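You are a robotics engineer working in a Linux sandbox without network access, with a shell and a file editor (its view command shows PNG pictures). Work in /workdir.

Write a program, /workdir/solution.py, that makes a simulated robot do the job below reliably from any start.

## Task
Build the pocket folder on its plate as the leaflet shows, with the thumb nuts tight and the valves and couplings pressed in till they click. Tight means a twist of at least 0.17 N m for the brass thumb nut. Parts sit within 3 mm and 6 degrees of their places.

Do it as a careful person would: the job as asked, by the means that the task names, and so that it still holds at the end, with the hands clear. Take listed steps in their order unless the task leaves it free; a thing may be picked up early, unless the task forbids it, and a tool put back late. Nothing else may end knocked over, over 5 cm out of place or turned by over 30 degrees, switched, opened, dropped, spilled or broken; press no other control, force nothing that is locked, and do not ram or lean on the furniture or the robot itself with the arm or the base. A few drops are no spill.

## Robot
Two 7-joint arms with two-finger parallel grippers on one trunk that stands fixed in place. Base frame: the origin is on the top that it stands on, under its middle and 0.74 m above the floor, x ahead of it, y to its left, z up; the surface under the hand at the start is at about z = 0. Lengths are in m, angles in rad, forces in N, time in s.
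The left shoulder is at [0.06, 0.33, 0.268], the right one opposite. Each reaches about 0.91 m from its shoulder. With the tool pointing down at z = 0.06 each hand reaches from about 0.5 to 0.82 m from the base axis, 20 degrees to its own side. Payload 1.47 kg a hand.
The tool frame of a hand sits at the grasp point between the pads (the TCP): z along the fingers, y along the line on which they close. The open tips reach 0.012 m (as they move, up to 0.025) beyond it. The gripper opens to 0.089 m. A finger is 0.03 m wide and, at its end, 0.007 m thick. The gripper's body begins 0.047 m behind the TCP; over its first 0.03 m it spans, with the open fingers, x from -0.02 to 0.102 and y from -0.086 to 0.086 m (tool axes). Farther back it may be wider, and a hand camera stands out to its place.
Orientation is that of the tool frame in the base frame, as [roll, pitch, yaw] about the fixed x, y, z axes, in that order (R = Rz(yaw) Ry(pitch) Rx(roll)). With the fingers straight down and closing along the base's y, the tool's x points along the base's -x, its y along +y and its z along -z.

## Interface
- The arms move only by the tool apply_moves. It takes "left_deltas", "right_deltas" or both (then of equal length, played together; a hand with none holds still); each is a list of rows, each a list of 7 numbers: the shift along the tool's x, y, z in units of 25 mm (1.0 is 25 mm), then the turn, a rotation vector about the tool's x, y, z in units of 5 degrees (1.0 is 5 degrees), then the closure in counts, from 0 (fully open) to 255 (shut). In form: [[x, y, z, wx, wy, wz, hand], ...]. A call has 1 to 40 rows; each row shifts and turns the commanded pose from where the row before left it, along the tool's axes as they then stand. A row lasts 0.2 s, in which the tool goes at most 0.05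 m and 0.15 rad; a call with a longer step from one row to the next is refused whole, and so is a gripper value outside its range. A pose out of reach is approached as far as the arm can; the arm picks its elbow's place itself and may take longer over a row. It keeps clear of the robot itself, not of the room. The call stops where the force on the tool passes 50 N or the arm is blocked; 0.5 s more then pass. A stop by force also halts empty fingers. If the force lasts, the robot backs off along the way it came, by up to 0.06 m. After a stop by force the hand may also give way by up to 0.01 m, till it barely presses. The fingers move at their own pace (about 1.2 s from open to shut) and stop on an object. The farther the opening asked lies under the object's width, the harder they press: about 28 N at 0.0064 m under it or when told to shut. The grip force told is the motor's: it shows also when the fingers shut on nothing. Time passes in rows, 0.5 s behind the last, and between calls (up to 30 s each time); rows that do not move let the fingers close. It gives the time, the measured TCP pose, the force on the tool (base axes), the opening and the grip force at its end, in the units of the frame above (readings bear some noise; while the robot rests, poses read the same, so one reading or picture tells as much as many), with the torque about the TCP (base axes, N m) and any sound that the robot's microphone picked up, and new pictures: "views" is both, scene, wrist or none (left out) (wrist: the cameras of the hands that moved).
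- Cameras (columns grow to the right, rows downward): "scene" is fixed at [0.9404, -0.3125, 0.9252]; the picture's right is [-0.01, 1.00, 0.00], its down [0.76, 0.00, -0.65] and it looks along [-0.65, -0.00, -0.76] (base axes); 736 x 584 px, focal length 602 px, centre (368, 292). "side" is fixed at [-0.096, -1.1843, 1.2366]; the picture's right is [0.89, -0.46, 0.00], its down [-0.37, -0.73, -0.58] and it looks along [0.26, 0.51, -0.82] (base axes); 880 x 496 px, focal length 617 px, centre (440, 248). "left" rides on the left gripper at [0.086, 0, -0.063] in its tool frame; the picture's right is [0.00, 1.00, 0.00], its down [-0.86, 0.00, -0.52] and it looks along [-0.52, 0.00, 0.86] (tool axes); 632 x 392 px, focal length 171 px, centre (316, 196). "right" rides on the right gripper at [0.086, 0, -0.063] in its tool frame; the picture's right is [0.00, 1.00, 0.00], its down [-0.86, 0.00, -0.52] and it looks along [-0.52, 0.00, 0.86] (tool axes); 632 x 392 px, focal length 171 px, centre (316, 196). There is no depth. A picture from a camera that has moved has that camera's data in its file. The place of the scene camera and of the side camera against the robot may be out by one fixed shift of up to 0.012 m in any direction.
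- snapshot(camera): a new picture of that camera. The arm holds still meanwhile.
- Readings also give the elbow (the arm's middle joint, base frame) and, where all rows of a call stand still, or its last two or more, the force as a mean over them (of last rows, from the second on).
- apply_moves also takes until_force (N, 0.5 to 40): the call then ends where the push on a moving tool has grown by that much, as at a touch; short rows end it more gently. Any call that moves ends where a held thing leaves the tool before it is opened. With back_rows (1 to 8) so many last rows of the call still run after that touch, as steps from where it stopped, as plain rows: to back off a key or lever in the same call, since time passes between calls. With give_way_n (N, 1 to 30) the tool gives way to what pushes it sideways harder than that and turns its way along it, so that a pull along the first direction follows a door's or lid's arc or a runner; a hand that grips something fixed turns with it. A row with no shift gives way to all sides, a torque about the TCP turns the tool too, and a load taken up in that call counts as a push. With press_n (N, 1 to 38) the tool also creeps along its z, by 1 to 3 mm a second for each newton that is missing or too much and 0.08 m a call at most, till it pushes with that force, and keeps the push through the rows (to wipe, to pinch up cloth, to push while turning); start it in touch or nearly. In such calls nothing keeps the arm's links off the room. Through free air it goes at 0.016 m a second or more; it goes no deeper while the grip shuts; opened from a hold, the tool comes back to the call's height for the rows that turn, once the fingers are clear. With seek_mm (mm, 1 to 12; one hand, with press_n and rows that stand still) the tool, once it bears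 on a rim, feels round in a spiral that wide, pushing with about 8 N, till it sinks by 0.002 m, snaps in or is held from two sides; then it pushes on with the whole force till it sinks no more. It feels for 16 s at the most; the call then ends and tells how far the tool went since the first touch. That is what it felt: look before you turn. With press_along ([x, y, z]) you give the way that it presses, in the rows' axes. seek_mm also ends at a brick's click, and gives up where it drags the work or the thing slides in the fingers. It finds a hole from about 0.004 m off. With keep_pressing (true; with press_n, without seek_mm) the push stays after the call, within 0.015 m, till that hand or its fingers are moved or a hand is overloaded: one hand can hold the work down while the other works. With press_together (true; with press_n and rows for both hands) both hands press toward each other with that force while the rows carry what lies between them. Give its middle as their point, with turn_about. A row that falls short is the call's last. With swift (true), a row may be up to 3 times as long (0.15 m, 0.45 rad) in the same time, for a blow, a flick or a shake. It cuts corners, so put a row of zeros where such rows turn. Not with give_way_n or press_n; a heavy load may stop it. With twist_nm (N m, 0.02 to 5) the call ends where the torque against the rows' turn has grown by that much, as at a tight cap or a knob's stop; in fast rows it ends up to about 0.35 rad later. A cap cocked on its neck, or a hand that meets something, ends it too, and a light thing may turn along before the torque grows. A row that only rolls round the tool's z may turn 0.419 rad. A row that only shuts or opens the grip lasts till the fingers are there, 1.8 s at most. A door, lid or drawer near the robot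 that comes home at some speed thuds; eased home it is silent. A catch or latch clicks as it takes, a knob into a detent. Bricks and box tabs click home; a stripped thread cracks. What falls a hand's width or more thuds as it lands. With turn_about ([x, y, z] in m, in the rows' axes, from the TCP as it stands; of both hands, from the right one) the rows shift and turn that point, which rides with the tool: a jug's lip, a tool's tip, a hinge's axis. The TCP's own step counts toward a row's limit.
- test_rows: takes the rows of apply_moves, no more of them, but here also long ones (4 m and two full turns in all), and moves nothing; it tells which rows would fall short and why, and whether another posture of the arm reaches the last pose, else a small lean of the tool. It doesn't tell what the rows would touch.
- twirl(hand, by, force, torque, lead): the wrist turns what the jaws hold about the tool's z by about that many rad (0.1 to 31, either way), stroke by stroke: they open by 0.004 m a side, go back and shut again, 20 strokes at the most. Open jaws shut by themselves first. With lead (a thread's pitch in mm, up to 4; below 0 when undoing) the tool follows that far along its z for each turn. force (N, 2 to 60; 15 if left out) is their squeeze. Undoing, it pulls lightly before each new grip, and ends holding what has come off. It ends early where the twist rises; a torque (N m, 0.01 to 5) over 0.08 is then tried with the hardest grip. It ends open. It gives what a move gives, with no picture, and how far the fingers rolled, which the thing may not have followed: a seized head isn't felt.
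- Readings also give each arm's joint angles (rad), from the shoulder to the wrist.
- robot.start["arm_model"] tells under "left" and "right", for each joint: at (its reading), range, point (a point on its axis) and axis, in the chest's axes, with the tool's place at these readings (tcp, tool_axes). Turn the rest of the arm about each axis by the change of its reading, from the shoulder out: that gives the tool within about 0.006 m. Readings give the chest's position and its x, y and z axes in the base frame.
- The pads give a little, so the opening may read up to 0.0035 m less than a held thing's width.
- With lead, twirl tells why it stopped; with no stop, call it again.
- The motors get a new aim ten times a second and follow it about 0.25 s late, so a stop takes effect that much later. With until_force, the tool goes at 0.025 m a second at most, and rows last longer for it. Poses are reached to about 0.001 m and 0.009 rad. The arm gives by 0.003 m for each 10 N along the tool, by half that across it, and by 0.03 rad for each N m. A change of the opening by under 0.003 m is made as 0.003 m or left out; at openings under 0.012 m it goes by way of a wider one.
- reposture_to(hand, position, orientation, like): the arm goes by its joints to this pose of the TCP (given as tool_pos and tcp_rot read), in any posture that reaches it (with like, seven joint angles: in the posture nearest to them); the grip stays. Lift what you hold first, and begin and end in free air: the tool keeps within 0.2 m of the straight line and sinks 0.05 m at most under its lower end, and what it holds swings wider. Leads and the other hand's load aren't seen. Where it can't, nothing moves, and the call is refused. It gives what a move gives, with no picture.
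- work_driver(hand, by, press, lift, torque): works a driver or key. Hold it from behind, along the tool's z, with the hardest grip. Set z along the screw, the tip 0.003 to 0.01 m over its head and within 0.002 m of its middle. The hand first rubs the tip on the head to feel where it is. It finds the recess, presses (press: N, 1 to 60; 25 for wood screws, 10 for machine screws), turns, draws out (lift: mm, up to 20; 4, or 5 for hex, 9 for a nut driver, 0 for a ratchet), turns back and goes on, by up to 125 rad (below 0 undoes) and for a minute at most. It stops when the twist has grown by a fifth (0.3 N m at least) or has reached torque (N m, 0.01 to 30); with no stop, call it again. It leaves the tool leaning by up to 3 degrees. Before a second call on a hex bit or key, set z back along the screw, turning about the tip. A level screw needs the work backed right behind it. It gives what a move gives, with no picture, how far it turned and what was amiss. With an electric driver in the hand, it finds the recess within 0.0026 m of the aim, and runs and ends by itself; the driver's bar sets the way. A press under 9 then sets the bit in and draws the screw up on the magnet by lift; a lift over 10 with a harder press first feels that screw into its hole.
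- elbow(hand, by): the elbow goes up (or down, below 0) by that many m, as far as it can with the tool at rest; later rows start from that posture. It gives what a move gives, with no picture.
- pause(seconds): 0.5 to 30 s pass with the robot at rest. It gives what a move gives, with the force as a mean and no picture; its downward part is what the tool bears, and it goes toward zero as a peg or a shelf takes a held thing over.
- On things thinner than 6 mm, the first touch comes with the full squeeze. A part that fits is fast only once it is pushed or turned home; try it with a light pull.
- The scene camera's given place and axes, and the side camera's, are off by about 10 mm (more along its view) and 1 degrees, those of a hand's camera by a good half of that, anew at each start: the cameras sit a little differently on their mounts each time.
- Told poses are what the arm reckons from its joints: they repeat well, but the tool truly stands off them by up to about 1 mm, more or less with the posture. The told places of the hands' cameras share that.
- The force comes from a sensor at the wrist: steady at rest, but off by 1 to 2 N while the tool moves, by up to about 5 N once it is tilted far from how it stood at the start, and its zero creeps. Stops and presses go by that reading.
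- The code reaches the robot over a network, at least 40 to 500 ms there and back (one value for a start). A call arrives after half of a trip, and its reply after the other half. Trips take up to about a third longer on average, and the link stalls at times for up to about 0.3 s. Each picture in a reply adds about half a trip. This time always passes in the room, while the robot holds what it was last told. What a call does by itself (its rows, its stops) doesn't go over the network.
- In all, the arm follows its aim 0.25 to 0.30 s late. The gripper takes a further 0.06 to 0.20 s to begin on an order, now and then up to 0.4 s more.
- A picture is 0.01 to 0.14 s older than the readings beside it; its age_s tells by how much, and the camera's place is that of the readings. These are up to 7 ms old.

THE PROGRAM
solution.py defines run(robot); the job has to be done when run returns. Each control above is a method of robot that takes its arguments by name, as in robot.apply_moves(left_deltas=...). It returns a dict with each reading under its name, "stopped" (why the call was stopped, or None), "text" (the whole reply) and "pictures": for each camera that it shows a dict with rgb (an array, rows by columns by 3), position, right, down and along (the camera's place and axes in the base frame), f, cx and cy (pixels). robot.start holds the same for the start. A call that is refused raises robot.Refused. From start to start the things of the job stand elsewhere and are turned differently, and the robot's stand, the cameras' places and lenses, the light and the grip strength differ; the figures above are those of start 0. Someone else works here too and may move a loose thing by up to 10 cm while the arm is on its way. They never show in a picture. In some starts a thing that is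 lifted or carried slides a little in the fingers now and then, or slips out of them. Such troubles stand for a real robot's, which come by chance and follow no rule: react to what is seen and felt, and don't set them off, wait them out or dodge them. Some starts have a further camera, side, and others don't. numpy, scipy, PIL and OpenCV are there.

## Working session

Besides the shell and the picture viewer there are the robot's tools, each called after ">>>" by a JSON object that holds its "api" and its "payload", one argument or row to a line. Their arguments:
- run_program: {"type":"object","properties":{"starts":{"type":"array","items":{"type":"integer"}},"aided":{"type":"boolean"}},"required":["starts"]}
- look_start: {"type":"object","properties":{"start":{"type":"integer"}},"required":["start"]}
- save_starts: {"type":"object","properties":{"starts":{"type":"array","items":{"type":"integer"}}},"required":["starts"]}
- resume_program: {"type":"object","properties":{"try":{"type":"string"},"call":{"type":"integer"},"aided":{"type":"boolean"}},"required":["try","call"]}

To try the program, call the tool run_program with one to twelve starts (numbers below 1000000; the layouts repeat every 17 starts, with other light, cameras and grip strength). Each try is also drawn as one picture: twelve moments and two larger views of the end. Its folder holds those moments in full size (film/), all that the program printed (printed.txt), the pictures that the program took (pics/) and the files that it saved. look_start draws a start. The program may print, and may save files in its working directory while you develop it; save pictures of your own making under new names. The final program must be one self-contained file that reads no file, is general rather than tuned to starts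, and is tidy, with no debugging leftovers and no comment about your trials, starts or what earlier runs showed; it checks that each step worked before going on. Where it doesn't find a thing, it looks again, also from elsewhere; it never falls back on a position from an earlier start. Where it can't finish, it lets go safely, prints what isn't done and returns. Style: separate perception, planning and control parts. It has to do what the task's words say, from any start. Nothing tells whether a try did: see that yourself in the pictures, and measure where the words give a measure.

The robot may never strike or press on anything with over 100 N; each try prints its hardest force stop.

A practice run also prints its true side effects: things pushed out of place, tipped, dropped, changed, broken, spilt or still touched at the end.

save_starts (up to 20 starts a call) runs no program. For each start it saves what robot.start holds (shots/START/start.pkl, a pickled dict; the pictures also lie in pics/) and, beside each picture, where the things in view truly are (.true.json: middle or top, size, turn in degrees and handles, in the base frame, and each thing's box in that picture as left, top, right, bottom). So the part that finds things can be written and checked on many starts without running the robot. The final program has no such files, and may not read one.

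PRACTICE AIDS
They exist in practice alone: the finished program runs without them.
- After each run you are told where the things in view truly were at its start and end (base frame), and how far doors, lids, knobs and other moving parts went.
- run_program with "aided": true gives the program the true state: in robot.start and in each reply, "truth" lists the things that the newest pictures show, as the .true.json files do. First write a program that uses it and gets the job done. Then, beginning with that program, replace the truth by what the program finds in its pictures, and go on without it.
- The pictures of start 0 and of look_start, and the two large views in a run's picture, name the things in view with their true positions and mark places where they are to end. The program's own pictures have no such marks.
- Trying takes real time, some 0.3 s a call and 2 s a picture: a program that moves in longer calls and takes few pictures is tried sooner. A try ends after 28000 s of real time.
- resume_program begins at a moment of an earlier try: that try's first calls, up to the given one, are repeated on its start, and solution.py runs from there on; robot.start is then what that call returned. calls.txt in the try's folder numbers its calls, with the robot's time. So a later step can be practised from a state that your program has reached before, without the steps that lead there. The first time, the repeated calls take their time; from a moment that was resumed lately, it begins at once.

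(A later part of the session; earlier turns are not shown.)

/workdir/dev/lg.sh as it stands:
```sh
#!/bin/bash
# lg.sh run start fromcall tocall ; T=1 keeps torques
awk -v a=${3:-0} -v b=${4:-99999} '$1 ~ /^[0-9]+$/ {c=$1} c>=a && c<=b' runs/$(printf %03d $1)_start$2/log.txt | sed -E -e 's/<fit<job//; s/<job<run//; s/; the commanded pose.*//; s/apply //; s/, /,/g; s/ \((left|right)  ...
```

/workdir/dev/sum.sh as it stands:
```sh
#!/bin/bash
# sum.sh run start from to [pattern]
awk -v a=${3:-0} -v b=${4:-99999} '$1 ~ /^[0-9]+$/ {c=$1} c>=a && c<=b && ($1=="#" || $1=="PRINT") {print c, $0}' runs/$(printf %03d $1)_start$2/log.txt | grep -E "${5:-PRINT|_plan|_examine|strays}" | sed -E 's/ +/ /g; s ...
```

>>> {"api": "run_program", "payload": {
  "starts": [160,161,162,163,164,165,166,167,168,169]
}}

```text
start 160: the program ran to its end; ended at 2795 s after 1588 calls; force stops 0; side effects: none; picture: runs/047_start160/film.png
truly, at the start (base frame, m): pocket template middle [0.432, 0.644, 0.013], turned -171.0 degrees; long folding bar middle [0.19, 0.769, 0.014], turned 160.0 degrees; air cylinder middle [0.29, -0.038, 0.015], turned 106.0 degrees; short folding bar middle [0.34, 0.807, 0.014], turned -31.0 degrees; air cylinder middle [0.153, -0.207, 0.015], turned -100.0 degrees; short folding bar middle [0.293, 0.705, 0.014], turned 147.0 degrees; air cylinder middle [0.332, -0.107, 0.015], turned -102.0 degrees; long folding bar middle [0.103, 0.537, 0.014], turned -66.0 degrees; air cylinder middle [0.434, -0.142, 0.015], turned 172.0 degrees; air manifold middle [0.29, 0.589, 0.011], turned 93.0 degrees; brass thumb nut middle [0.136, 0.181, 0.007], turned -65.0 degrees; throttle valve middle [0.075, 0.072, 0.007], turned 96.0 degrees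; brass thumb nut middle [0.207, -0.149, 0.007], turned 56.0 degrees; throttle valve middle [0.314, 0.051, 0.007], turned 142.0 degrees; brass thumb nut middle [0.145, -0.094, 0.007], turned 89.0 degrees; throttle valve middle [0.045, 0.199, 0.007], turned 176.0 degrees
truly, at the end (base frame, m): pocket template middle [0.344, 0.301, 0.027], turned -90.0 degrees; long folding bar middle [0.358, 0.219, 0.028], turned 176.0 degrees; air cylinder middle [0.24, 0.245, 0.029], turned 115.0 degrees; short folding bar middle [0.274, 0.261, 0.028], turned 117.0 degrees; air cylinder middle [0.356, 0.181, 0.029], turned 177.0 degrees; short folding bar middle [0.274, 0.338, 0.028], turned 64.0 degrees; air cylinder middle [0.24, 0.354, 0.029], turned 64.0 degrees; long folding bar middle [0.359, 0.38, 0.028], turned 3.0 degrees; air cylinder middle [0.357, 0.419, 0.029], turned 4.0 degrees; air manifold middle [0.449, 0.3, 0.025], turned -90.0 degrees; brass thumb nut middle [0.354, 0.45, 0.051], turned 105.0 degrees; throttle valve middle [0.241, 0.246, 0.051], turned 7.0 degrees; brass thumb nut middle [0.212, 0.231, 0.051], turned 165.0 degrees; throttle valve middle [0.357, 0.417, 0.051], turned -7.0 degrees; brass thumb nut middle [0.212, 0.369, 0.051], turned 19.0 degrees; throttle valve middle [0.242, 0.354, 0.051], turned -36.0 degrees
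[133] template: INJECTED drop of template at [0.364 0.289 0.124]
[181] long bar: INJECTED drop of long bar at [0.316 0.63  0.123]
[260] short bar: it lies otherwise than it seemed
[392] thumb nut: INJECTED drop of thumb nut at [0.287 0.148 0.117]
[508] thumb nut: INJECTED drop of thumb nut at [ 0.461 -0.053  0.206]
[586] no view: the right arm found no way
[1082] valve: INJECTED drop of valve at [ 0.262 -0.006  0.114]
[1351] manifold: INJECTED drop of manifold at [0.408 0.456 0.116]
[1471] green coupling: it has been laid down and must be looked at anew
[1537] The folder is built.
[1537] fitted 20, clock 2795 cpu 286 real 2784 views 205

start 161: the program ran to its end; ended at 419 s after 201 calls; force stops 0; side effects: none; picture: runs/047_start161/film.png
truly, at the start (base frame, m): pocket template middle [0.471, 0.521, 0.013], turned -178.0 degrees; long folding bar middle [0.267, 0.514, 0.014], turned 0.0 degrees; air cylinder middle [0.074, 0.118, 0.015], turned 114.0 degrees; short folding bar middle [0.068, 0.46, 0.014], turned -89.0 degrees; air cylinder middle [0.257, -0.164, 0.015], turned -139.0 degrees; short folding bar middle [0.068, 0.538, 0.014], turned -70.0 degrees; air cylinder middle [0.308, -0.063, 0.015], turned -179.0 degrees; long folding bar middle [0.223, 0.599, 0.014], turned 137.0 degrees; air cylinder middle [0.512, -0.281, 0.015], turned 98.0 degrees; air manifold middle [0.423, 0.66, 0.011], turned -38.0 degrees; brass thumb nut middle [0.155, 0.292, 0.007], turned -157.0 degrees; throttle valve middle [0.374, -0.209, 0.007], turned 131.0 degrees; brass thumb nut middle [0.61, -0.128, 0.007], turned -31.0 degrees; throttle valve middle [0.099, -0.153, 0.007], turned 82.0 degrees; brass thumb nut middle [0.303, -0.252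, 0.007], turned 173.0 degrees; throttle valve middle [0.504, 0.12, 0.007], turned -79.0 degrees
truly, at the end (base frame, m): pocket template middle [0.344, 0.2, 0.027], turned -90.0 degrees; long folding bar middle [0.42, 0.405, 0.01], turned -104.0 degrees; air cylinder middle [0.074, 0.118, 0.015], turned 114.0 degrees; short folding bar middle [0.068, 0.46, 0.014], turned -89.0 degrees; air cylinder middle [0.257, -0.164, 0.015], turned -139.0 degrees; short folding bar middle [0.068, 0.538, 0.014], turned -70.0 degrees; air cylinder middle [0.308, -0.063, 0.015], turned -179.0 degrees; long folding bar middle [0.358, 0.281, 0.028], turned 3.0 degrees; air cylinder middle [0.512, -0.281, 0.015], turned 98.0 degrees; air manifold middle [0.423, 0.66, 0.011], turned -38.0 degrees; brass thumb nut middle [0.155, 0.292, 0.007], turned -157.0 degrees; throttle valve middle [0.374, -0.209, 0.007], turned 131.0 degrees; brass thumb nut middle [0.61, -0.128, 0.007], turned -31.0 degrees; throttle valve middle [0.099, -0.153, 0.007], turned 82.0 degrees; brass thumb nut middle [0.303, -0.252, 0.007], turned 173.0 degrees; throttle valve middle [0.504, 0.12, 0.007], turned -79.0 degrees
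[151] long bar: INJECTED drop of long bar at [0.358 0.38  0.12 ]
[199] Stopped: no long bar was found that can be taken.
[200] Not done: bar 4, bar 2, bar 3, cylinder 1, cylinder 2, cylinder 3, cylinder 4, thumb nut 1, thumb nut 2, thumb nut 3, thumb nut 4, valve 1, valve 2, valve 3, valve 4, the manifold, the red coupling, the green coupling.
[200] fitted 2, clock 419 cpu 116 real 543 views 45

start 162: the program ran to its end; ended at 3213 s after 1608 calls; force stops 0; side effects: pf nut3 on the floor; picture: runs/047_start162/film.png
truly, at the start (base frame, m): pocket template middle [0.386, 0.406, 0.013], turned -171.0 degrees; long folding bar middle [0.232, 0.389, 0.014], turned 68.0 degrees; air cylinder middle [0.118, 0.035, 0.015], turned 32.0 degrees; short folding bar middle [0.527, 0.566, 0.014], turned -76.0 degrees; air cylinder middle [0.32, -0.202, 0.015], turned -174.0 degrees; short folding bar middle [0.13, 0.231, 0.014], turned 124.0 degrees; air cylinder middle [0.095, -0.133, 0.015], turned 20.0 degrees; long folding bar middle [0.047, 0.515, 0.014], turned -24.0 degrees; air cylinder middle [0.346, -0.293, 0.015], turned 110.0 degrees; air manifold middle [0.333, 0.581, 0.011], turned -11.0 degrees; brass thumb nut middle [0.545, -0.087, 0.007], turned -18.0 degrees; throttle valve middle [0.26, -0.228, 0.007], turned 69.0 degrees; brass thumb nut middle [0.29, -0.391, 0.007], turned -87.0 degrees; throttle valve middle [0.365, -0.476, 0.007], turned -76.0 degrees; brass thumb nut middle [0.177, -0.126, 0.007], turned 94.0 degrees; throttle valve middle [0.512, -0.335, 0.007], turned -33.0 degrees
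truly, at the end (base frame, m): pocket template middle [0.345, 0.101, 0.027], turned -90.0 degrees; long folding bar middle [0.359, 0.019, 0.028], turned 177.0 degrees; air cylinder middle [0.357, -0.02, 0.029], turned 177.0 degrees; short folding bar middle [0.275, 0.138, 0.028], turned 63.0 degrees; air cylinder middle [0.24, 0.156, 0.029], turned 64.0 degrees; short folding bar middle [0.274, 0.063, 0.028], turned 117.0 degrees; air cylinder middle [0.357, 0.219, 0.029], turned 3.0 degrees; long folding bar middle [0.358, 0.181, 0.028], turned 3.0 degrees; air cylinder middle [0.24, 0.045, 0.029], turned 117.0 degrees; air manifold middle [0.333, 0.581, 0.011], turned -11.0 degrees; brass thumb nut middle [0.212, 0.031, 0.051], turned -105.0 degrees; throttle valve middle [0.26, -0.228, 0.007], turned 69.0 degrees; brass thumb nut middle [0.212, 0.169, 0.051], turned -34.0 degrees; throttle valve middle [0.365, -0.476, 0.007], turned -76.0 degrees; brass thumb nut middle [0.354, 0.25, 0.051], turned 100.0 degrees; throttle valve middle [0.512, -0.335, 0.007], turned -33.0 degrees
[140] template: the template slipped out of the fingers
[228] short bar: INJECTED drop of short bar at [0.495 0.263 0.182]
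[270] short bar: it has been laid down and must be looked at anew
[540] thumb nut: the thumb nut slipped out of the fingers
[585] thumb nut: it has been laid down and must be looked at anew
[728] thumb nut: INJECTED drop of thumb nut at [ 0.334 -0.445  0.123]
[1598] Stopped: no thumb nut was found that can be taken.
[1600] Not done: thumb nut 4, valve 1, valve 2, valve 3, valve 4, the manifold, the red coupling, the green coupling.
[1600] fitted 12, clock 3213 cpu 440 real 3046 views 313

start 163: the program ran to its end; ended at 2944 s after 1470 calls; force stops 1, the hardest at 50 N; side effects: none; picture: runs/047_start163/film.png
truly, at the start (base frame, m): pocket template middle [0.466, 0.436, 0.013], turned 157.0 degrees; long folding bar middle [0.263, 0.384, 0.014], turned -53.0 degrees; air cylinder middle [0.353, -0.361, 0.015], turned -177.0 degrees; short folding bar middle [0.339, 0.599, 0.014], turned 114.0 degrees; air cylinder middle [0.054, -0.12, 0.015], turned -132.0 degrees; short folding bar middle [0.027, 0.142, 0.014], turned -24.0 degrees; air cylinder middle [0.105, -0.202, 0.015], turned 76.0 degrees; long folding bar middle [0.125, 0.461, 0.014], turned -143.0 degrees; air cylinder middle [0.228, -0.264, 0.015], turned -153.0 degrees; air manifold middle [0.24, 0.573, 0.011], turned 121.0 degrees; brass thumb nut middle [0.47, -0.036, 0.007], turned -164.0 degrees; throttle valve middle [0.474, -0.161, 0.007], turned 40.0 degrees; brass thumb nut middle [0.237, -0.129, 0.007], turned 3.0 degrees; throttle valve middle [0.375, -0.096, 0.007], turned -178.0 degrees; brass thumb nut middle [0.471, -0.091, 0.007], turned 174.0 degrees; throttle valve middle [0.175, -0.411, 0.007], turned -66.0 degrees
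truly, at the end (base frame, m): pocket template middle [0.294, 0.1, 0.027], turned -90.0 degrees; long folding bar middle [0.308, 0.18, 0.028], turned 3.0 degrees; air cylinder middle [0.306, 0.219, 0.029], turned 3.0 degrees; short folding bar middle [0.224, 0.062, 0.028], turned 117.0 degrees; air cylinder middle [0.189, 0.155, 0.029], turned 63.0 degrees; short folding bar middle [0.224, 0.138, 0.028], turned 63.0 degrees; air cylinder middle [0.306, -0.02, 0.029], turned 175.0 degrees; long folding bar middle [0.309, 0.018, 0.028], turned 177.0 degrees; air cylinder middle [0.19, 0.044, 0.029], turned 117.0 degrees; air manifold middle [0.399, 0.1, 0.025], turned -90.0 degrees; brass thumb nut middle [0.304, -0.05, 0.051], turned 167.0 degrees; throttle valve middle [0.191, 0.154, 0.051], turned -54.0 degrees; brass thumb nut middle [0.162, 0.169, 0.051], turned -37.0 degrees; throttle valve middle [0.307, -0.017, 0.051], turned -128.0 degrees; brass thumb nut middle [0.162, 0.031, 0.051], turned -165.0 degrees; throttle valve middle [0.306, 0.216, 0.051], turned -96.0 degrees
[112] template: the template slipped out of the fingers
[149] long bar: it doesn't lie where it was seen
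[230] short bar: the short bar slipped out of the fingers
[506] thumb nut: INJECTED drop of thumb nut at [0.177 0.184 0.141]
[814] valve: INJECTED drop of valve at [0.52  0.351 0.115]
[936] valve: INJECTED drop of valve at [0.474 0.446 0.11 ]
[1003] valve: INJECTED drop of valve at [0.499 0.137 0.134]
[1173] green coupling: it has been laid down and must be looked at anew
[1193] green coupling: INJECTED drop of green coupling at [0.413 0.082 0.128]
[1238] green coupling: the green coupling slipped out of the fingers
[1399] green coupling: it has been laid down and must be looked at anew
[1464] The folder is built.
[1464] fitted 20, clock 2944 cpu 263 real 2843 views 191

start 164: the program ran to its end; ended at 3475 s after 1551 calls; force stops 0; side effects: none; picture: runs/047_start164/film.png
truly, at the start (base frame, m): pocket template middle [0.462, 0.461, 0.013], turned 3.0 degrees; long folding bar middle [0.18, 0.505, 0.014], turned 96.0 degrees; air cylinder middle [0.117, 0.217, 0.015], turned 87.0 degrees; short folding bar middle [0.267, 0.564, 0.014], turned 134.0 degrees; air cylinder middle [0.097, -0.158, 0.015], turned 72.0 degrees; short folding bar middle [0.148, 0.384, 0.014], turned -67.0 degrees; air cylinder middle [0.489, -0.221, 0.015], turned 77.0 degrees; long folding bar middle [0.356, 0.471, 0.014], turned 83.0 degrees; air cylinder middle [0.076, 0.085, 0.015], turned -175.0 degrees; air manifold middle [0.18, 0.7, 0.011], turned -36.0 degrees; brass thumb nut middle [0.362, 0.001, 0.007], turned -14.0 degrees; throttle valve middle [0.136, -0.068, 0.007], turned -150.0 degrees; brass thumb nut middle [0.28, -0.035, 0.007], turned -170.0 degrees; throttle valve middle [0.191, -0.189, 0.007], turned 71.0 degrees; brass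 thumb nut middle [0.366, -0.143, 0.007], turned -86.0 degrees; throttle valve middle [0.517, 0.163, 0.007], turned -16.0 degrees
truly, at the end (base frame, m): pocket template middle [0.344, 0.2, 0.027], turned -90.0 degrees; long folding bar middle [0.358, 0.119, 0.028], turned 177.0 degrees; air cylinder middle [0.356, 0.081, 0.029], turned 177.0 degrees; short folding bar middle [0.274, 0.239, 0.028], turned 63.0 degrees; air cylinder middle [0.239, 0.144, 0.029], turned 117.0 degrees; short folding bar middle [0.274, 0.162, 0.028], turned 116.0 degrees; air cylinder middle [0.356, 0.32, 0.029], turned 3.0 degrees; long folding bar middle [0.358, 0.281, 0.028], turned 3.0 degrees; air cylinder middle [0.239, 0.256, 0.029], turned 63.0 degrees; air manifold middle [0.449, 0.201, 0.025], turned -90.0 degrees; brass thumb nut middle [0.354, 0.05, 0.051], turned 30.0 degrees; throttle valve middle [0.241, 0.255, 0.051], turned -21.0 degrees; brass thumb nut middle [0.354, 0.35, 0.051], turned -70.0 degrees; throttle valve middle [0.356, 0.316, 0.051], turned -80.0 degrees; brass thumb nut middle [0.212, 0.269, 0.051], turned -142.0 degrees; throttle valve middle [0.242, 0.145, 0.051], turned -25.0 degrees
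[161] short bar: INJECTED drop of short bar at [0.32  0.35  0.117]
[389] short bar: it has been laid down and must be looked at anew
[428] short bar: INJECTED drop of short bar at [0.206 0.449 0.101]
[553] cylinder: INJECTED drop of cylinder at [0.238 0.201 0.132]
[824] thumb nut: INJECTED drop of thumb nut at [0.317 0.016 0.096]
[1255] valve: INJECTED drop of valve at [0.522 0.17  0.117]
[1350] manifold: INJECTED drop of manifold at [0.389 0.543 0.115]
[1462] green coupling: it doesn't lie where it was seen
[1545] The folder is built.
[1545] fitted 20, clock 3474 cpu 361 real 3291 views 195

start 165: the program ran to its end; ended at 2555 s after 1419 calls; force stops 0; side effects: none; picture: runs/047_start165/film.png
truly, at the start (base frame, m): pocket template middle [0.435, 0.56, 0.013], turned -38.0 degrees; long folding bar middle [0.018, 0.512, 0.014], turned -80.0 degrees; air cylinder middle [0.327, -0.171, 0.015], turned -8.0 degrees; short folding bar middle [0.246, 0.696, 0.014], turned 145.0 degrees; air cylinder middle [0.096, 0.0, 0.015], turned 9.0 degrees; short folding bar middle [0.119, 0.491, 0.014], turned 173.0 degrees; air cylinder middle [0.285, -0.065, 0.015], turned 86.0 degrees; long folding bar middle [0.529, 0.782, 0.014], turned 143.0 degrees; air cylinder middle [0.246, -0.181, 0.015], turned 40.0 degrees; air manifold middle [0.311, 0.815, 0.011], turned 65.0 degrees; brass thumb nut middle [0.397, -0.114, 0.007], turned 96.0 degrees; throttle valve middle [0.517, 0.058, 0.007], turned 57.0 degrees; brass thumb nut middle [0.106, 0.24, 0.007], turned 129.0 degrees; throttle valve middle [0.467, -0.125, 0.007], turned -38.0 degrees; brass thumb nut middle [0.176, -0.012, 0.007], turned -116.0 degrees; throttle valve middle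 [0.208, 0.03, 0.007], turned -143.0 degrees
truly, at the end (base frame, m): pocket template middle [0.345, 0.299, 0.027], turned -90.0 degrees; long folding bar middle [0.358, 0.219, 0.028], turned 177.0 degrees; air cylinder middle [0.238, 0.245, 0.029], turned 116.0 degrees; short folding bar middle [0.274, 0.338, 0.028], turned 63.0 degrees; air cylinder middle [0.356, 0.181, 0.029], turned 177.0 degrees; short folding bar middle [0.274, 0.262, 0.028], turned 116.0 degrees; air cylinder middle [0.356, 0.419, 0.029], turned 3.0 degrees; long folding bar middle [0.358, 0.381, 0.028], turned 3.0 degrees; air cylinder middle [0.24, 0.355, 0.029], turned 63.0 degrees; air manifold middle [0.448, 0.3, 0.025], turned -90.0 degrees; brass thumb nut middle [0.212, 0.369, 0.051], turned -121.0 degrees; throttle valve middle [0.241, 0.246, 0.051], turned -47.0 degrees; brass thumb nut middle [0.354, 0.15, 0.051], turned 151.0 degrees; throttle valve middle [0.356, 0.417, 0.051], turned 84.0 degrees; brass thumb nut middle [0.354, 0.45, 0.051], turned -5.0 degrees; throttle valve middle [0.242, 0.355, 0.051], turned -37.0 degrees
[187] short bar: INJECTED drop of short bar at [0.421 0.652 0.148]
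[316] cylinder: INJECTED drop of cylinder at [0.302 0.013 0.199]
[350] cylinder: it has been laid down and must be looked at anew
[372] cylinder: INJECTED drop of cylinder at [0.372 0.478 0.164]
[404] cylinder: it has been laid down and must be looked at anew
[427] cylinder: INJECTED drop of cylinder at [0.368 0.476 0.17 ]
[465] cylinder: the left hand met something on its way
[712] thumb nut: INJECTED drop of thumb nut at [0.368 0.017 0.206]
[1171] valve: INJECTED drop of valve at [0.405 0.601 0.11 ]
[1325] green coupling: it lies otherwise than it seemed
[1406] The folder is built.
[1406] fitted 20, clock 2555 cpu 254 real 2631 views 164

start 166: the program ran to its end; ended at 2425 s after 1117 calls; force stops 0; side effects: none; picture: runs/047_start166/film.png
truly, at the start (base frame, m): pocket template middle [0.444, 0.461, 0.013], turned -86.0 degrees; long folding bar middle [0.031, 0.156, 0.014], turned 75.0 degrees; air cylinder middle [0.284, -0.212, 0.015], turned -16.0 degrees; short folding bar middle [0.283, 0.392, 0.014], turned 54.0 degrees; air cylinder middle [0.504, -0.413, 0.015], turned 111.0 degrees; short folding bar middle [0.265, 0.494, 0.014], turned -119.0 degrees; air cylinder middle [0.576, -0.247, 0.015], turned -114.0 degrees; long folding bar middle [0.464, 0.342, 0.014], turned -162.0 degrees; air cylinder middle [0.334, -0.321, 0.015], turned -87.0 degrees; air manifold middle [0.298, 0.628, 0.011], turned 170.0 degrees; brass thumb nut middle [0.125, 0.213, 0.007], turned -132.0 degrees; throttle valve middle [0.116, -0.22, 0.007], turned -119.0 degrees; brass thumb nut middle [0.301, -0.473, 0.007], turned -10.0 degrees; throttle valve middle [0.107, -0.084, 0.007], turned 8.0 degrees; brass thumb nut middle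 [0.221, -0.275, 0.007], turned -75.0 degrees; throttle valve middle [0.185, -0.426, 0.007], turned -102.0 degrees
truly, at the end (base frame, m): pocket template middle [0.345, 0.101, 0.027], turned -90.0 degrees; long folding bar middle [0.358, 0.019, 0.028], turned 177.0 degrees; air cylinder middle [0.284, -0.212, 0.015], turned -16.0 degrees; short folding bar middle [0.336, 0.169, 0.037], turned 91.0 degrees; air cylinder middle [0.504, -0.413, 0.015], turned 111.0 degrees; short folding bar middle [0.274, 0.138, 0.028], turned 64.0 degrees; air cylinder middle [0.576, -0.247, 0.015], turned -114.0 degrees; long folding bar middle [0.359, 0.18, 0.028], turned 3.0 degrees; air cylinder middle [0.334, -0.321, 0.015], turned -87.0 degrees; air manifold middle [0.298, 0.628, 0.011], turned 170.0 degrees; brass thumb nut middle [0.125, 0.213, 0.007], turned -132.0 degrees; throttle valve middle [0.116, -0.22, 0.007], turned -119.0 degrees; brass thumb nut middle [0.301, -0.473, 0.007], turned -10.0 degrees; throttle valve middle [0.107, -0.084, 0.007], turned 8.0 degrees; brass thumb nut middle [0.221, -0.275, 0.007], turned -75.0 degrees; throttle valve middle [0.185, -0.426, 0.007], turned -102.0 degrees
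[160] short bar: INJECTED drop of short bar at [0.309 0.377 0.115]
[201] short bar: INJECTED drop of short bar at [0.335 0.162 0.112]
[291] short bar: it doesn't lie where it was seen
[411] no view: the right arm found no way
[618] short bar: it doesn't lie where it was seen
[1044] Stopped: no short bar was found that can be taken.
[1046] Not done: bar 3, cylinder 1, cylinder 2, cylinder 3, cylinder 4, thumb nut 1, thumb nut 2, thumb nut 3, thumb nut 4, valve 1, valve 2, valve 3, valve 4, the manifold, the red coupling, the green coupling.
[1046] fitted 4, clock 2425 cpu 650 real 2455 views 242

start 167: the program ran to its end; ended at 2483 s after 1364 calls; force stops 0; side effects: none; picture: runs/047_start167/film.png
truly, at the start (base frame, m): pocket template middle [0.369, 0.479, 0.013], turned -4.0 degrees; long folding bar middle [0.261, 0.725, 0.014], turned -14.0 degrees; air cylinder middle [0.035, -0.142, 0.015], turned -31.0 degrees; short folding bar middle [0.377, 0.622, 0.014], turned -177.0 degrees; air cylinder middle [0.321, -0.119, 0.015], turned -170.0 degrees; short folding bar middle [0.231, 0.575, 0.014], turned -32.0 degrees; air cylinder middle [0.229, -0.117, 0.015], turned -140.0 degrees; long folding bar middle [0.089, 0.53, 0.014], turned -157.0 degrees; air cylinder middle [0.609, -0.071, 0.015], turned -159.0 degrees; air manifold middle [0.489, 0.608, 0.011], turned 8.0 degrees; brass thumb nut middle [0.133, 0.251, 0.007], turned -101.0 degrees; throttle valve middle [0.137, -0.082, 0.007], turned 127.0 degrees; brass thumb nut middle [0.124, -0.229, 0.007], turned 9.0 degrees; throttle valve middle [0.349, -0.23, 0.007], turned -141.0 degrees; brass thumb nut middle [0.295, -0.293, 0.007], turned 143.0 degrees;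 throttle valve middle [0.28, -0.044, 0.007], turned -68.0 degrees
truly, at the end (base frame, m): pocket template middle [0.343, 0.199, 0.027], turned -90.0 degrees; long folding bar middle [0.357, 0.281, 0.028], turned 3.0 degrees; air cylinder middle [0.239, 0.144, 0.029], turned 117.0 degrees; short folding bar middle [0.274, 0.238, 0.028], turned 63.0 degrees; air cylinder middle [0.356, 0.319, 0.029], turned 3.0 degrees; short folding bar middle [0.273, 0.162, 0.028], turned 116.0 degrees; air cylinder middle [0.355, 0.08, 0.029], turned 177.0 degrees; long folding bar middle [0.357, 0.119, 0.028], turned 177.0 degrees; air cylinder middle [0.24, 0.255, 0.029], turned 63.0 degrees; air manifold middle [0.448, 0.2, 0.025], turned -90.0 degrees; brass thumb nut middle [0.354, 0.05, 0.051], turned -22.0 degrees; throttle valve middle [0.243, 0.254, 0.051], turned -107.0 degrees; brass thumb nut middle [0.212, 0.131, 0.051], turned 31.0 degrees; throttle valve middle [0.242, 0.145, 0.051], turned 10.0 degrees; brass thumb nut middle [0.354, 0.35, 0.051], turned 173.0 degrees; throttle valve middle [0.356, 0.316, 0.051], turned -18.0 degrees
[147] long bar: INJECTED drop of long bar at [0.379 0.287 0.118]
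[230] short bar: INJECTED drop of short bar at [0.331 0.406 0.115]
[259] short bar: it has been laid down and must be looked at anew
[377] cylinder: INJECTED drop of cylinder at [0.35  0.057 0.122]
[413] cylinder: it has been laid down and must be looked at anew
[443] cylinder: it has been laid down and must be looked at anew
[676] thumb nut: INJECTED drop of thumb nut at [0.226 0.163 0.117]
[945] valve: INJECTED drop of valve at [0.362 0.041 0.11 ]
[1308] green coupling: it has been laid down and must be looked at anew
[1361] The folder is built.
[1361] fitted 20, clock 2483 cpu 230 real 2509 views 142

start 168: the program ran to its end; ended at 2954 s after 1324 calls; force stops 0; side effects: none; picture: runs/047_start168/film.png
truly, at the start (base frame, m): pocket template middle [0.411, 0.444, 0.013], turned 31.0 degrees; long folding bar middle [0.238, 0.421, 0.014], turned -168.0 degrees; air cylinder middle [0.08, 0.089, 0.015], turned 140.0 degrees; short folding bar middle [0.151, 0.529, 0.014], turned 82.0 degrees; air cylinder middle [0.104, -0.057, 0.015], turned -82.0 degrees; short folding bar middle [0.419, 0.624, 0.014], turned 180.0 degrees; air cylinder middle [0.289, -0.209, 0.015], turned -9.0 degrees; long folding bar middle [0.237, 0.654, 0.014], turned -110.0 degrees; air cylinder middle [0.46, -0.295, 0.015], turned 42.0 degrees; air manifold middle [0.422, 0.571, 0.011], turned 3.0 degrees; brass thumb nut middle [0.207, -0.068, 0.007], turned -136.0 degrees; throttle valve middle [0.326, -0.094, 0.007], turned 113.0 degrees; brass thumb nut middle [0.376, -0.094, 0.007], turned -22.0 degrees; throttle valve middle [0.531, -0.157, 0.007], turned -54.0 degrees; brass thumb nut middle [0.257, -0.295, 0.007], turned 98.0 degrees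; throttle valve middle [0.352, -0.159, 0.007], turned 88.0 degrees
truly, at the end (base frame, m): pocket template middle [0.344, 0.149, 0.027], turned -90.0 degrees; long folding bar middle [0.358, 0.069, 0.028], turned 177.0 degrees; air cylinder middle [0.356, 0.031, 0.029], turned 177.0 degrees; short folding bar middle [0.273, 0.111, 0.028], turned 117.0 degrees; air cylinder middle [0.239, 0.207, 0.029], turned 64.0 degrees; short folding bar middle [0.274, 0.189, 0.028], turned 63.0 degrees; air cylinder middle [0.239, 0.094, 0.029], turned 116.0 degrees; long folding bar middle [0.358, 0.231, 0.028], turned 3.0 degrees; air cylinder middle [0.356, 0.269, 0.029], turned 3.0 degrees; air manifold middle [0.522, 0.143, 0.015], turned -94.0 degrees; brass thumb nut middle [0.354, 0.3, 0.051], turned -99.0 degrees; throttle valve middle [0.356, 0.034, 0.051], turned -87.0 degrees; brass thumb nut middle [0.212, 0.219, 0.051], turned 58.0 degrees; throttle valve middle [0.241, 0.206, 0.051], turned -17.0 degrees; brass thumb nut middle [0.354, 0.0, 0.051], turned 95.0 degrees; throttle valve middle [0.356, 0.267, 0.051], turned -78.0 degrees
[232] cylinder: INJECTED drop of cylinder at [0.263 0.013 0.149]
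[282] cylinder: INJECTED drop of cylinder at [0.175 0.096 0.123]
[310] cylinder: INJECTED drop of cylinder at [0.284 0.167 0.132]
[741] valve: the valve slipped out of the fingers
[897] valve: INJECTED drop of valve at [0.52  0.372 0.209]
[924] valve: the left hand met something on its way
[1212] manifold: the manifold slipped out of the fingers
[1235] manifold: the manifold slipped out of the fingers
[1257] manifold: the manifold slipped out of the fingers
[1314] Stopped: no manifold was found that can be taken.
[1317] Not done: the manifold, the red coupling, the green coupling.
[1317] fitted 17, clock 2954 cpu 420 real 2964 views 176

start 169: the program ran to its end; ended at 3736 s after 1957 calls; force stops 0; side effects: pf valve1 on the floor; picture: runs/047_start169/film.png
truly, at the start (base frame, m): pocket template middle [0.445, 0.446, 0.013], turned 93.0 degrees; long folding bar middle [0.173, 0.436, 0.014], turned 17.0 degrees; air cylinder middle [0.02, -0.115, 0.015], turned -90.0 degrees; short folding bar middle [0.262, 0.664, 0.014], turned -18.0 degrees; air cylinder middle [0.245, -0.156, 0.015], turned 94.0 degrees; short folding bar middle [0.091, 0.153, 0.014], turned 162.0 degrees; air cylinder middle [0.097, 0.054, 0.015], turned -147.0 degrees; long folding bar middle [0.293, 0.439, 0.014], turned -18.0 degrees; air cylinder middle [0.255, -0.335, 0.015], turned -51.0 degrees; air manifold middle [0.419, 0.624, 0.011], turned -59.0 degrees; brass thumb nut middle [0.152, -0.127, 0.007], turned 22.0 degrees; throttle valve middle [0.401, -0.302, 0.007], turned 162.0 degrees; brass thumb nut middle [0.375, -0.155, 0.007], turned 7.0 degrees; throttle valve middle [0.363, -0.235, 0.007], turned 154.0 degrees; brass thumb nut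 middle [0.29, -0.098, 0.007], turned -38.0 degrees; throttle valve middle [0.22, -0.244, 0.007], turned -166.0 degrees
truly, at the end (base frame, m): pocket template middle [0.344, 0.15, 0.027], turned -90.0 degrees; long folding bar middle [0.358, 0.069, 0.028], turned 177.0 degrees; air cylinder middle [0.24, 0.094, 0.029], turned 117.0 degrees; short folding bar middle [0.273, 0.112, 0.028], turned 117.0 degrees; air cylinder middle [0.355, 0.269, 0.029], turned 3.0 degrees; short folding bar middle [0.274, 0.189, 0.028], turned 64.0 degrees; air cylinder middle [0.356, 0.031, 0.029], turned 177.0 degrees; long folding bar middle [0.358, 0.231, 0.028], turned 3.0 degrees; air cylinder middle [0.239, 0.207, 0.029], turned 64.0 degrees; air manifold middle [0.419, 0.624, 0.011], turned -59.0 degrees; brass thumb nut middle [0.212, 0.219, 0.051], turned -48.0 degrees; throttle valve middle [0.241, 0.205, 0.051], turned -26.0 degrees; brass thumb nut middle [0.354, 0.3, 0.051], turned 99.0 degrees; throttle valve middle [0.706, -0.697, -0.733], turned 83.0 degrees; brass thumb nut middle [0.354, 0.0, 0.051], turned -13.0 degrees; throttle valve middle [0.355, 0.266, 0.051], turned -96.0 degrees
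[103] template: INJECTED drop of template at [0.359 0.134 0.118]
[151] long bar: INJECTED drop of long bar at [0.31  0.404 0.126]
[292] cylinder: it lies otherwise than it seemed
[314] cylinder: INJECTED drop of cylinder at [ 0.391 -0.212  0.148]
[379] cylinder: it doesn't lie where it was seen
[397] cylinder: INJECTED drop of cylinder at [0.206 0.088 0.123]
[463] thumb nut: INJECTED drop of thumb nut at [0.357 0.101 0.127]
[501] thumb nut: it has been laid down and must be looked at anew
[643] thumb nut: the thumb nut slipped out of the fingers
[687] thumb nut: the thumb nut slipped out of the fingers
[729] thumb nut: the right hand fell short of its goal
[741] it has been laid down and must be looked at anew
[772] thumb nut: it has been laid down and must be looked at anew
[1944] Stopped: no valve was found that can be taken.
[1946] Not done: valve 4, the manifold, the red coupling, the green coupling.
[1946] fitted 16, clock 3736 cpu 458 real 3552 views 308
```

```bash
cd /workdir; W=150 dev/sum.sh 47 161 150 200 "PRINT|_plan|_examine"; echo; W=150 dev/sum.sh 47 168 1195 1320 "PRINT|_plan|_examine"; for c in 1212 1235 1257; do W=170 dev/lg.sh 47 168 $((c-3)) $c | grep -v "#"; done; sed -n 1,24p src/d3_transfers.py; sed -n 118,174p src/d3_transfers.py; sed -n 292,447p src/d3_transfers.py
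```

```text
151 PRINT long bar: INJECTED drop of long bar at [.358 .38 .12]
163 _examine guess [.424 .404 .007] ev .50 -> ev .73 [.42 .405 .011] down [-.24 -.6 .76] floor -.7 cpu 9.1
172 _examine guess [.42 .405 .011] ev .73 -> ev .75 [.42 .405 .009] down [-.24 -.56 .79] floor -.9 cpu 9.1
181 _examine guess [.42 .405 .009] ev .75 -> ev .73 [.42 .405 .009] down [-.24 -.56 .79] floor -.9 cpu 9.3
190 _examine guess [.42 .405 .009] ev .73 -> ev .74 [.42 .405 .01] down [-.24 -.56 .79] floor -.4 cpu 9.9
199 _examine guess [.42 .405 .01] ev .74 -> ev .72 [.42 .405 .009] down [-.24 -.55 .8] floor -.9 cpu 9.4
199 PRINT Stopped: no long bar was found that can be taken.
200 PRINT Not done: bar 4, bar 2, bar 3, cylinder 1, cylinder 2, cylinder 3, cylinder 4, thumb nut 1, thumb nut 2, thumb nut 3, thumb nut 4, valve 1, 
200 PRINT fitted 2, clock 419 cpu 116 real 543 views 45

1204 _plan manifold left c0.5 tilt0 op12 at [.422 .571 .011]
1212 PRINT manifold: the manifold slipped out of the fingers
1225 _examine guess [.421 .568 .011] ev .93 -> ev .86 [.42 .568 .011] down [. . -1.] floor -.0 cpu 4.4
1225 _plan manifold left c0.4 tilt0 op12 at [.42 .568 .011]
1235 PRINT manifold: the manifold slipped out of the fingers
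1247 _examine guess [.496 .448 .011] ev .85 -> ev .87 [.496 .448 .011] down [-. -. -1.] floor -.0 cpu 4.7
1247 _plan manifold left c0.4 tilt-0 op12 at [.496 .448 .011]
1257 PRINT manifold: the manifold slipped out of the fingers
1271 _examine guess [.524 .154 .021] ev .85 -> ev .63 [.52 .143 .015] down [-.01 -.99 .11] floor -1.5 cpu 5.6
1282 _examine guess [.52 .143 .015] ev .63 -> ev .86 [.522 .143 .015] down [-.01 1. -.01] floor -.1 cpu 5.6
1293 _examine guess [.522 .143 .015] ev .86 -> ev .82 [.521 .143 .015] down [. -1. -.] floor .3 cpu 5.1
1303 _examine guess [.521 .143 .015] ev .82 -> ev .87 [.521 .143 .015] down [-.01 1. .01] floor -.2 cpu 5.4
1314 _examine guess [.521 .143 .015] ev .87 -> ev .70 [.521 .143 .015] down [-. -1. .] floor -.1 cpu 5.5
1314 PRINT Stopped: no manifold was found that can be taken.
1317 PRINT Not done: the manifold, the red coupling, the green coupling.
1317 PRINT fitted 17, clock 2954 cpu 420 real 2964 views 176
1209 2682s l reach<_take<fit [421.8 570. 75.4] F [0.4,-1.4,0.8] w 0.0422
1210 2685s l reach<_take<fit [421.6 570.3 30.6] F [0.5,-1.1,0.8] w 0.0422
1211 2687s l set_opening<shut_on<squeeze [421.6 570.3 30.7] F [0.0,-1.5,2.1] w 0.0301
1212 2689s l reach<_take<fit [421.4 570.7 75.5] F [0.7,-1.5,0.8] w 0.0227 stopped in row 4: the held thing left the tool
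PRINT manifold: the manifold slipped out of the fingers
1232 2730s l set_opening<shut_on<squeeze [420.3 568. 31. ] F [-0.2,-1.9,2.9] w 0.0301
1233 2732s l reach<_take<fit [420.6 568.1 76.2] F [0.3,-1.1,-1.0] w 0.0301
1234 2734s l lift<_take<fit [420.4 568.1 115.5] F [0.4,-1.1,-1.1] w 0.0301
1235 2736s l repos travel<arrive<_bring [489.9 331.1 115.3] F [0.2,-11.9,0.2] w 0.0227 stopped: the held thing left the tool
PRINT manifold: the manifold slipped out of the fingers
1254 2776s l set_opening<shut_on<squeeze [495.9 447.8 30.6] F [0.6,-1.2,1.4] w 0.0301
1255 2778s l reach<_take<fit [496. 448.2 75.5] F [0.4,-1.3,-0.9] w 0.0301
1256 2779s l lift<_take<fit [496.5 448.4 116. ] F [0.3,-1.1,-1.2] w 0.0301
1257 2782s l repos travel<arrive<_bring [449. 150.9 116.4] F [0.6,-1.1,0.9] w 0.0227 stopped: the held thing left the tool
PRINT manifold: the manifold slipped out of the fingers


SIDES = {"left": 1, "right": -1}
OTHER = {"left": "right", "right": "left"}
ALL_YAWS = np.arange(0, 360, 30) * DEG
TILTS = np.array([0, 15, -15, 30, -30, 45, -38, 58]) * DEG
PARTS_HEIGHT, STRAY_HEIGHT, TRAVEL_HEIGHT, LEAFLET_HEIGHT = 0.035, 0.053, 0.085, 0.29
HOVER, RELEASE, DROP = 0.045, 7 * MM, 4 * MM
MOST_LEAN, MOST_ROLL = 65 * DEG, 27 * DEG
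NUT_WIDTH, NUT_GRIP = 23.5 * MM, 4 * MM

# A grip gives the tool's pose in the thing's frame.  An approach leads to the tool's pose at
# a thing or a seat, from a hover that lies one step back.  A station adds the hand, its posture
# over the hover at the height at which it travels, and its posture at the approach's end.
Grip = namedtuple("Grip", "cost tool width")
Approach = namedtuple("Approach", "cost pose back opening")
Station = namedtuple("Station", "cost approach side joints low")
Transfer = namedtuple("Transfer", "cost thing grip station goals")
Shove = namedtuple("Shove", "cost thing station way")


def by_cost(options):
    return sorted(options, key=lambda option: option[0])



def leanings(thing):
    """Directions part of the way from a thing's usual underside to its present one.

    A thing that is let go with one of them down drops the rest of the way.
    """
    axis = unit(untwist(turn_onto(thing.kind.down, thing.down))[3:])
    return [carry(turn(axis, angle * DEG), thing.kind.down) for angle in (25, 45, 60)]


def way_stations(thing):
    """The directions that may be down next as a thing is turned to lie as usual, the best first.

    With each goes whether it is only worth taking if the last step can follow from there.
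    """
    leaning = [(down, False) for down in leanings(thing)]
    stations = [(thing.kind.down, False)]
    if thing.lean > 60 * DEG:
        stations += leaning[:1] + [(end, True) for end in thing.kind.ends]
    if thing.lean > 100 * DEG:
        stations += leaning[1:]
    return stations + [(thing.down, False)] * int(thing.lean > 30 * DEG)


def elbow_room(pose, back, opening, obstacles):
    """What is left of the gripper's margins, 4 mm at most, on its way from a hover to a pose."""
    boxes = gripper(opening).boxes
    margins = np.where(np.arange(len(boxes.poses)) < FINGER_BOXES, 0.7 * MM, 4 * MM)
    if (boxes.at(pose).floors() < margins).any():
        return -np.inf
    room = 4 * MM
    for shares in ([0], [0.15, 0.35, 0.65, 1]):
        if room > -MM:
            gaps = boxes.at([shift(share * back) @ pose for share in shares]).gaps(obstacles, 8 * MM)
            room = min(room, (gaps.reshape(len(shares), -1) - margins).min())
    return room


def tightness(room):
    return 0.25 * (4 - room / MM)


def approach_to_take(thing, grip, obstacles):
    """The way in for the open fingers, along them or from straight above, or None."""
    pose = thing.pose @ grip.tool
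    backs = [-0.06 * pose[:3, 2]] * bool(pose[2, 2] > -0.98) + [HOVER * Z]
    for spare, back in itertools.product((12 * MM, 7 * MM, 5 * MM), backs):
        room = min(elbow_room(pose, back, grip.width + spare, obstacles), spare / 2 - 2 * MM)
        steps = np.array([shift(share * back) for share in (0.15, 0.3, 0.6, 1)])
        if room > 0 and not cuts(thing.shape, grip.width + spare, inverse(thing.pose) @ steps @ pose):
            apart = obstacles.gaps(thing.boxes, MM) > (-np.inf if back[:2].any() else 0.5 * MM)
            if thing.boxes.at(steps).gaps(obstacles[apart], MM).min() > 0:
                return Approach(tightness(room), pose, back, grip.width + spare)
    return None


                    break
        return by_cost(found)[0] if found else None

    def note_failure(self, side, joints, for_good=False):
        self.failures += [(side, joints)] * (2 if for_good else 1)

    def _doubt(self, side, joints):
        """What it costs that a hand has failed near this pose; too many failures rule it out."""
        pose = self.arms[side].tool(joints)[0]
        near = [(where, tried) for where, tried in self.failures
                if distance_between(self.arms[where].tool(tried)[0], pose) < 0.025]
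        own = [tried for where, tried in near if where == side]
        same = sum(joint_distance(tried, joints) < 0.3 for tried in own)
        return 3 * len(near) + same if same < 2 and len(own) < 4 else np.inf

    def away_from_other(self, side, pose):
        return unit((place_of(pose) - self.arms[OTHER[side]].shoulder) * (1, 1, 0))

    def _stations_for(self, side, approaches, load, obstacles, near):
        return by_cost(filter(None, (self._station(side, approach, load, obstacles, near)
                                     for approach in approaches)))

    def placings(self, side, held, width, goals, near):
        """The stations at which a held thing, given in the tool's frame, comes to one of the goals."""
        obstacles = self.scene.obstacles()
        ends = approaches_to_leave(held.kind, Grip(0, inverse(held.pose), width), goals, obstacles)
        return self._least_daring(lambda: self._stations_for(side, ends, held.boxes, obstacles, near))

    def transfer(self, options, goals, postures, enough=8, original=None):
        """The best way to bring a thing to one of the goals, or None.

        The options are things with their grips; an imagined thing takes the place of its original.
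        """
        self._stations.clear()
        around = {thing: self.scene.obstacles(but=original or thing) for thing in options}
        found = []
        for _, grip, thing in by_cost((grip.cost, grip, thing)
                                      for thing, grips in options.items() for grip in grips):
            if len(found) >= enough or any(plan.cost < grip.cost + 1 for plan in found):
                break
            obstacles, load = around[thing], thing.shape.boxes.at(inverse(grip.tool))
            start = approach_to_take(thing, grip, obstacles)
            ends = start and approaches_to_leave(thing.kind, grip, goals, obstacles)
            for side, near in postures.items() if ends else ():
                take = self._station(side, start, load, obstacles, near)
                leave = take and self._stations_for(side, ends, load, obstacles, take.joints)
                if leave:
                    found.append(Transfer(grip.cost + take.cost + leave[0].cost, thing, grip, take, goals))
        return by_cost(found)[0] if found else None

    def overheads(self, thing, height, opening, postures):
        """The stations at which the fingertips, pointing down, stand so high over a fitted thing's origin."""
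        obstacles = self.scene.obstacles(but=thing)
        tool = raised(shift(place_of(thing.pose)), height + tip_reach(opening))
        approaches = [Approach(0, tool @ pointing(yaw), HOVER * Z, opening) for yaw in ALL_YAWS]
        return self._least_daring(lambda: by_cost(
            station for side, near in postures.items()
            for station in self._stations_for(side, approaches, None, obstacles, near)))

    def turnings(self, nut, postures):
        """The stations from which a nut can be turned, each with how far the hand may roll either way."""
        obstacles, opening = self.scene.obstacles(but=nut), NUT_WIDTH + 10 * MM
        found = []
        for station in self.overheads(nut, NUT_GRIP, opening, postures):
            space = self.space(station.side, opening, obstacles)
            rolls = np.arange(1, 7) * 0.2
            joints = station.low + np.outer(np.r_[rolls, -rolls], np.eye(7)[6])
            gaps = space.tool.at(space.arm.tool(joints)).gaps(obstacles, space.LIMIT)
            free = (space.arm_room(joints) > 3 * MM) & (np.abs(joints[:, 6]) < 2.8) \
                & (gaps.reshape(len(joints), -1)[:, :FINGER_BOXES].min(1) > MM) \
                & (gaps.reshape(len(joints), -1)[:, FINGER_BOXES:].min(1) > 8 * MM)
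            roll = 0.2 * np.cumprod(free.reshape(2, -1).all(0)).sum()
            found += [(station.cost + 1.5 / roll, station, roll)] if roll else []
        return [option[1:] for option in by_cost(found)]

    def resting_places(self, kind, down, but=None, count=5):
        """For each of the best free spots on the table, the frames there in which a thing may rest."""
        points, room = self.scene.free_spots(but)
        reach = np.min([np.abs(length(points[:, :2] - arm.shoulder[:2]) - 0.4)
                        for arm in self.arms.values()], 0)
        score = np.minimum(room - kind.shape.radius, 0.1) - 0.25 * reach \
            - 0.05 * length(points - place_of(self.scene.plate.pose))
        boxes, obstacles = kind.shape.boxes.at(kind.resting(down)), self.scene.obstacles(but)
        for index in np.argsort(-score)[:150]:
            places = [planar(*points[index, :2], yaw) for yaw in ALL_YAWS]
            places = [place for place in places if count and score[index] > -np.inf
                      and boxes.at(place).gaps(obstacles, 0.02).min() > 0.01]
            if places:
                score[length(points - points[index]) < 0.1] = -np.inf
                count -= 1
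                yield places

    def _relay(self, thing, grips, down, onward, postures, worth=np.inf, drop=0.0):
        """A transfer that lays a thing where the onward way costs less than worth, or None.

        The thing may be let go so far above the table.
        """
        kind, obstacles = thing.kind, self.scene.obstacles(but=thing)
        options = {thing: [grip for grip in grips if approach_to_take(thing, grip, obstacles)]}

        def to(places, enough):
            goals = [place @ rest for place in places for rest in kind.rests(down)]
            plan = self.transfer(options, [raised(goal, drop) for goal in goals], postures, enough)
            return plan and plan._replace(goals=goals)

        for places in self.resting_places(kind, down, but=thing) if options[thing] else ():
            if to(places, 1):
                ranked = by_cost((onward(Thing(kind, place @ kind.resting(down))), place) for place in places)
                ranked = [place for cost, place in ranked if cost < worth]
                for count in (2, len(ranked)) if ranked else ():
                    plan = to(ranked[:count], 4)
                    if plan and plan.cost < worth:
                        return plan
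        return None

    def _cost(self, laid, original, grips, goals, postures):
        plan = self.transfer({laid: grips}, goals, postures, 2, original)
        return plan.cost if plan else np.inf

    def _onward(self, things, goals, postures):
        """For things that lie about as usual the straight transfer, or else a relay."""
        straight = self.transfer({thing: usual_grips(thing.kind) for thing in things}, goals, postures)
        if straight and straight.cost < self.AWKWARD:
            return straight
        self.dead_ends += [thing.pose for thing in things]
        for thing in things:
            grips = usual_grips(thing.kind)

            def onward(laid):
                if min(distance_between(laid.pose, pose) for pose in self.dead_ends) < 0.012:
                    return np.inf
                return self._cost(laid, thing, grips, goals, postures)

            plan = self._relay(thing, grips, thing.kind.down, onward, postures,
                               straight.cost - 1.5 if straight else np.inf)
            if plan:
                return plan
        return straight

    def _righting(self, thing, postures):
        """A transfer that lays a thing in the open, as it usually lies or on the way to that."""
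        kind, floor = thing.kind, floor_at(self.scene.floors, thing.middle)
        usual = [raised(rest, DROP) for rest in kind.rests(kind.down)]
        for down, goes_on in way_stations(thing):
            further = list(free_grips(Thing(kind, kind.resting(down)), 0, kind.down)) if goes_on else []

            def onward(laid):
                goals = [planar(*laid.middle[:2], yaw) @ rest for rest in usual for yaw in ALL_YAWS]
                return self._cost(laid, thing, further, goals, postures) if goes_on else 0

            plan = self._relay(thing, free_grips(thing, floor, down), down, onward, postures, drop=DROP)
            if plan:
                return plan
        return None

    def _shove(self, thing, postures):
```

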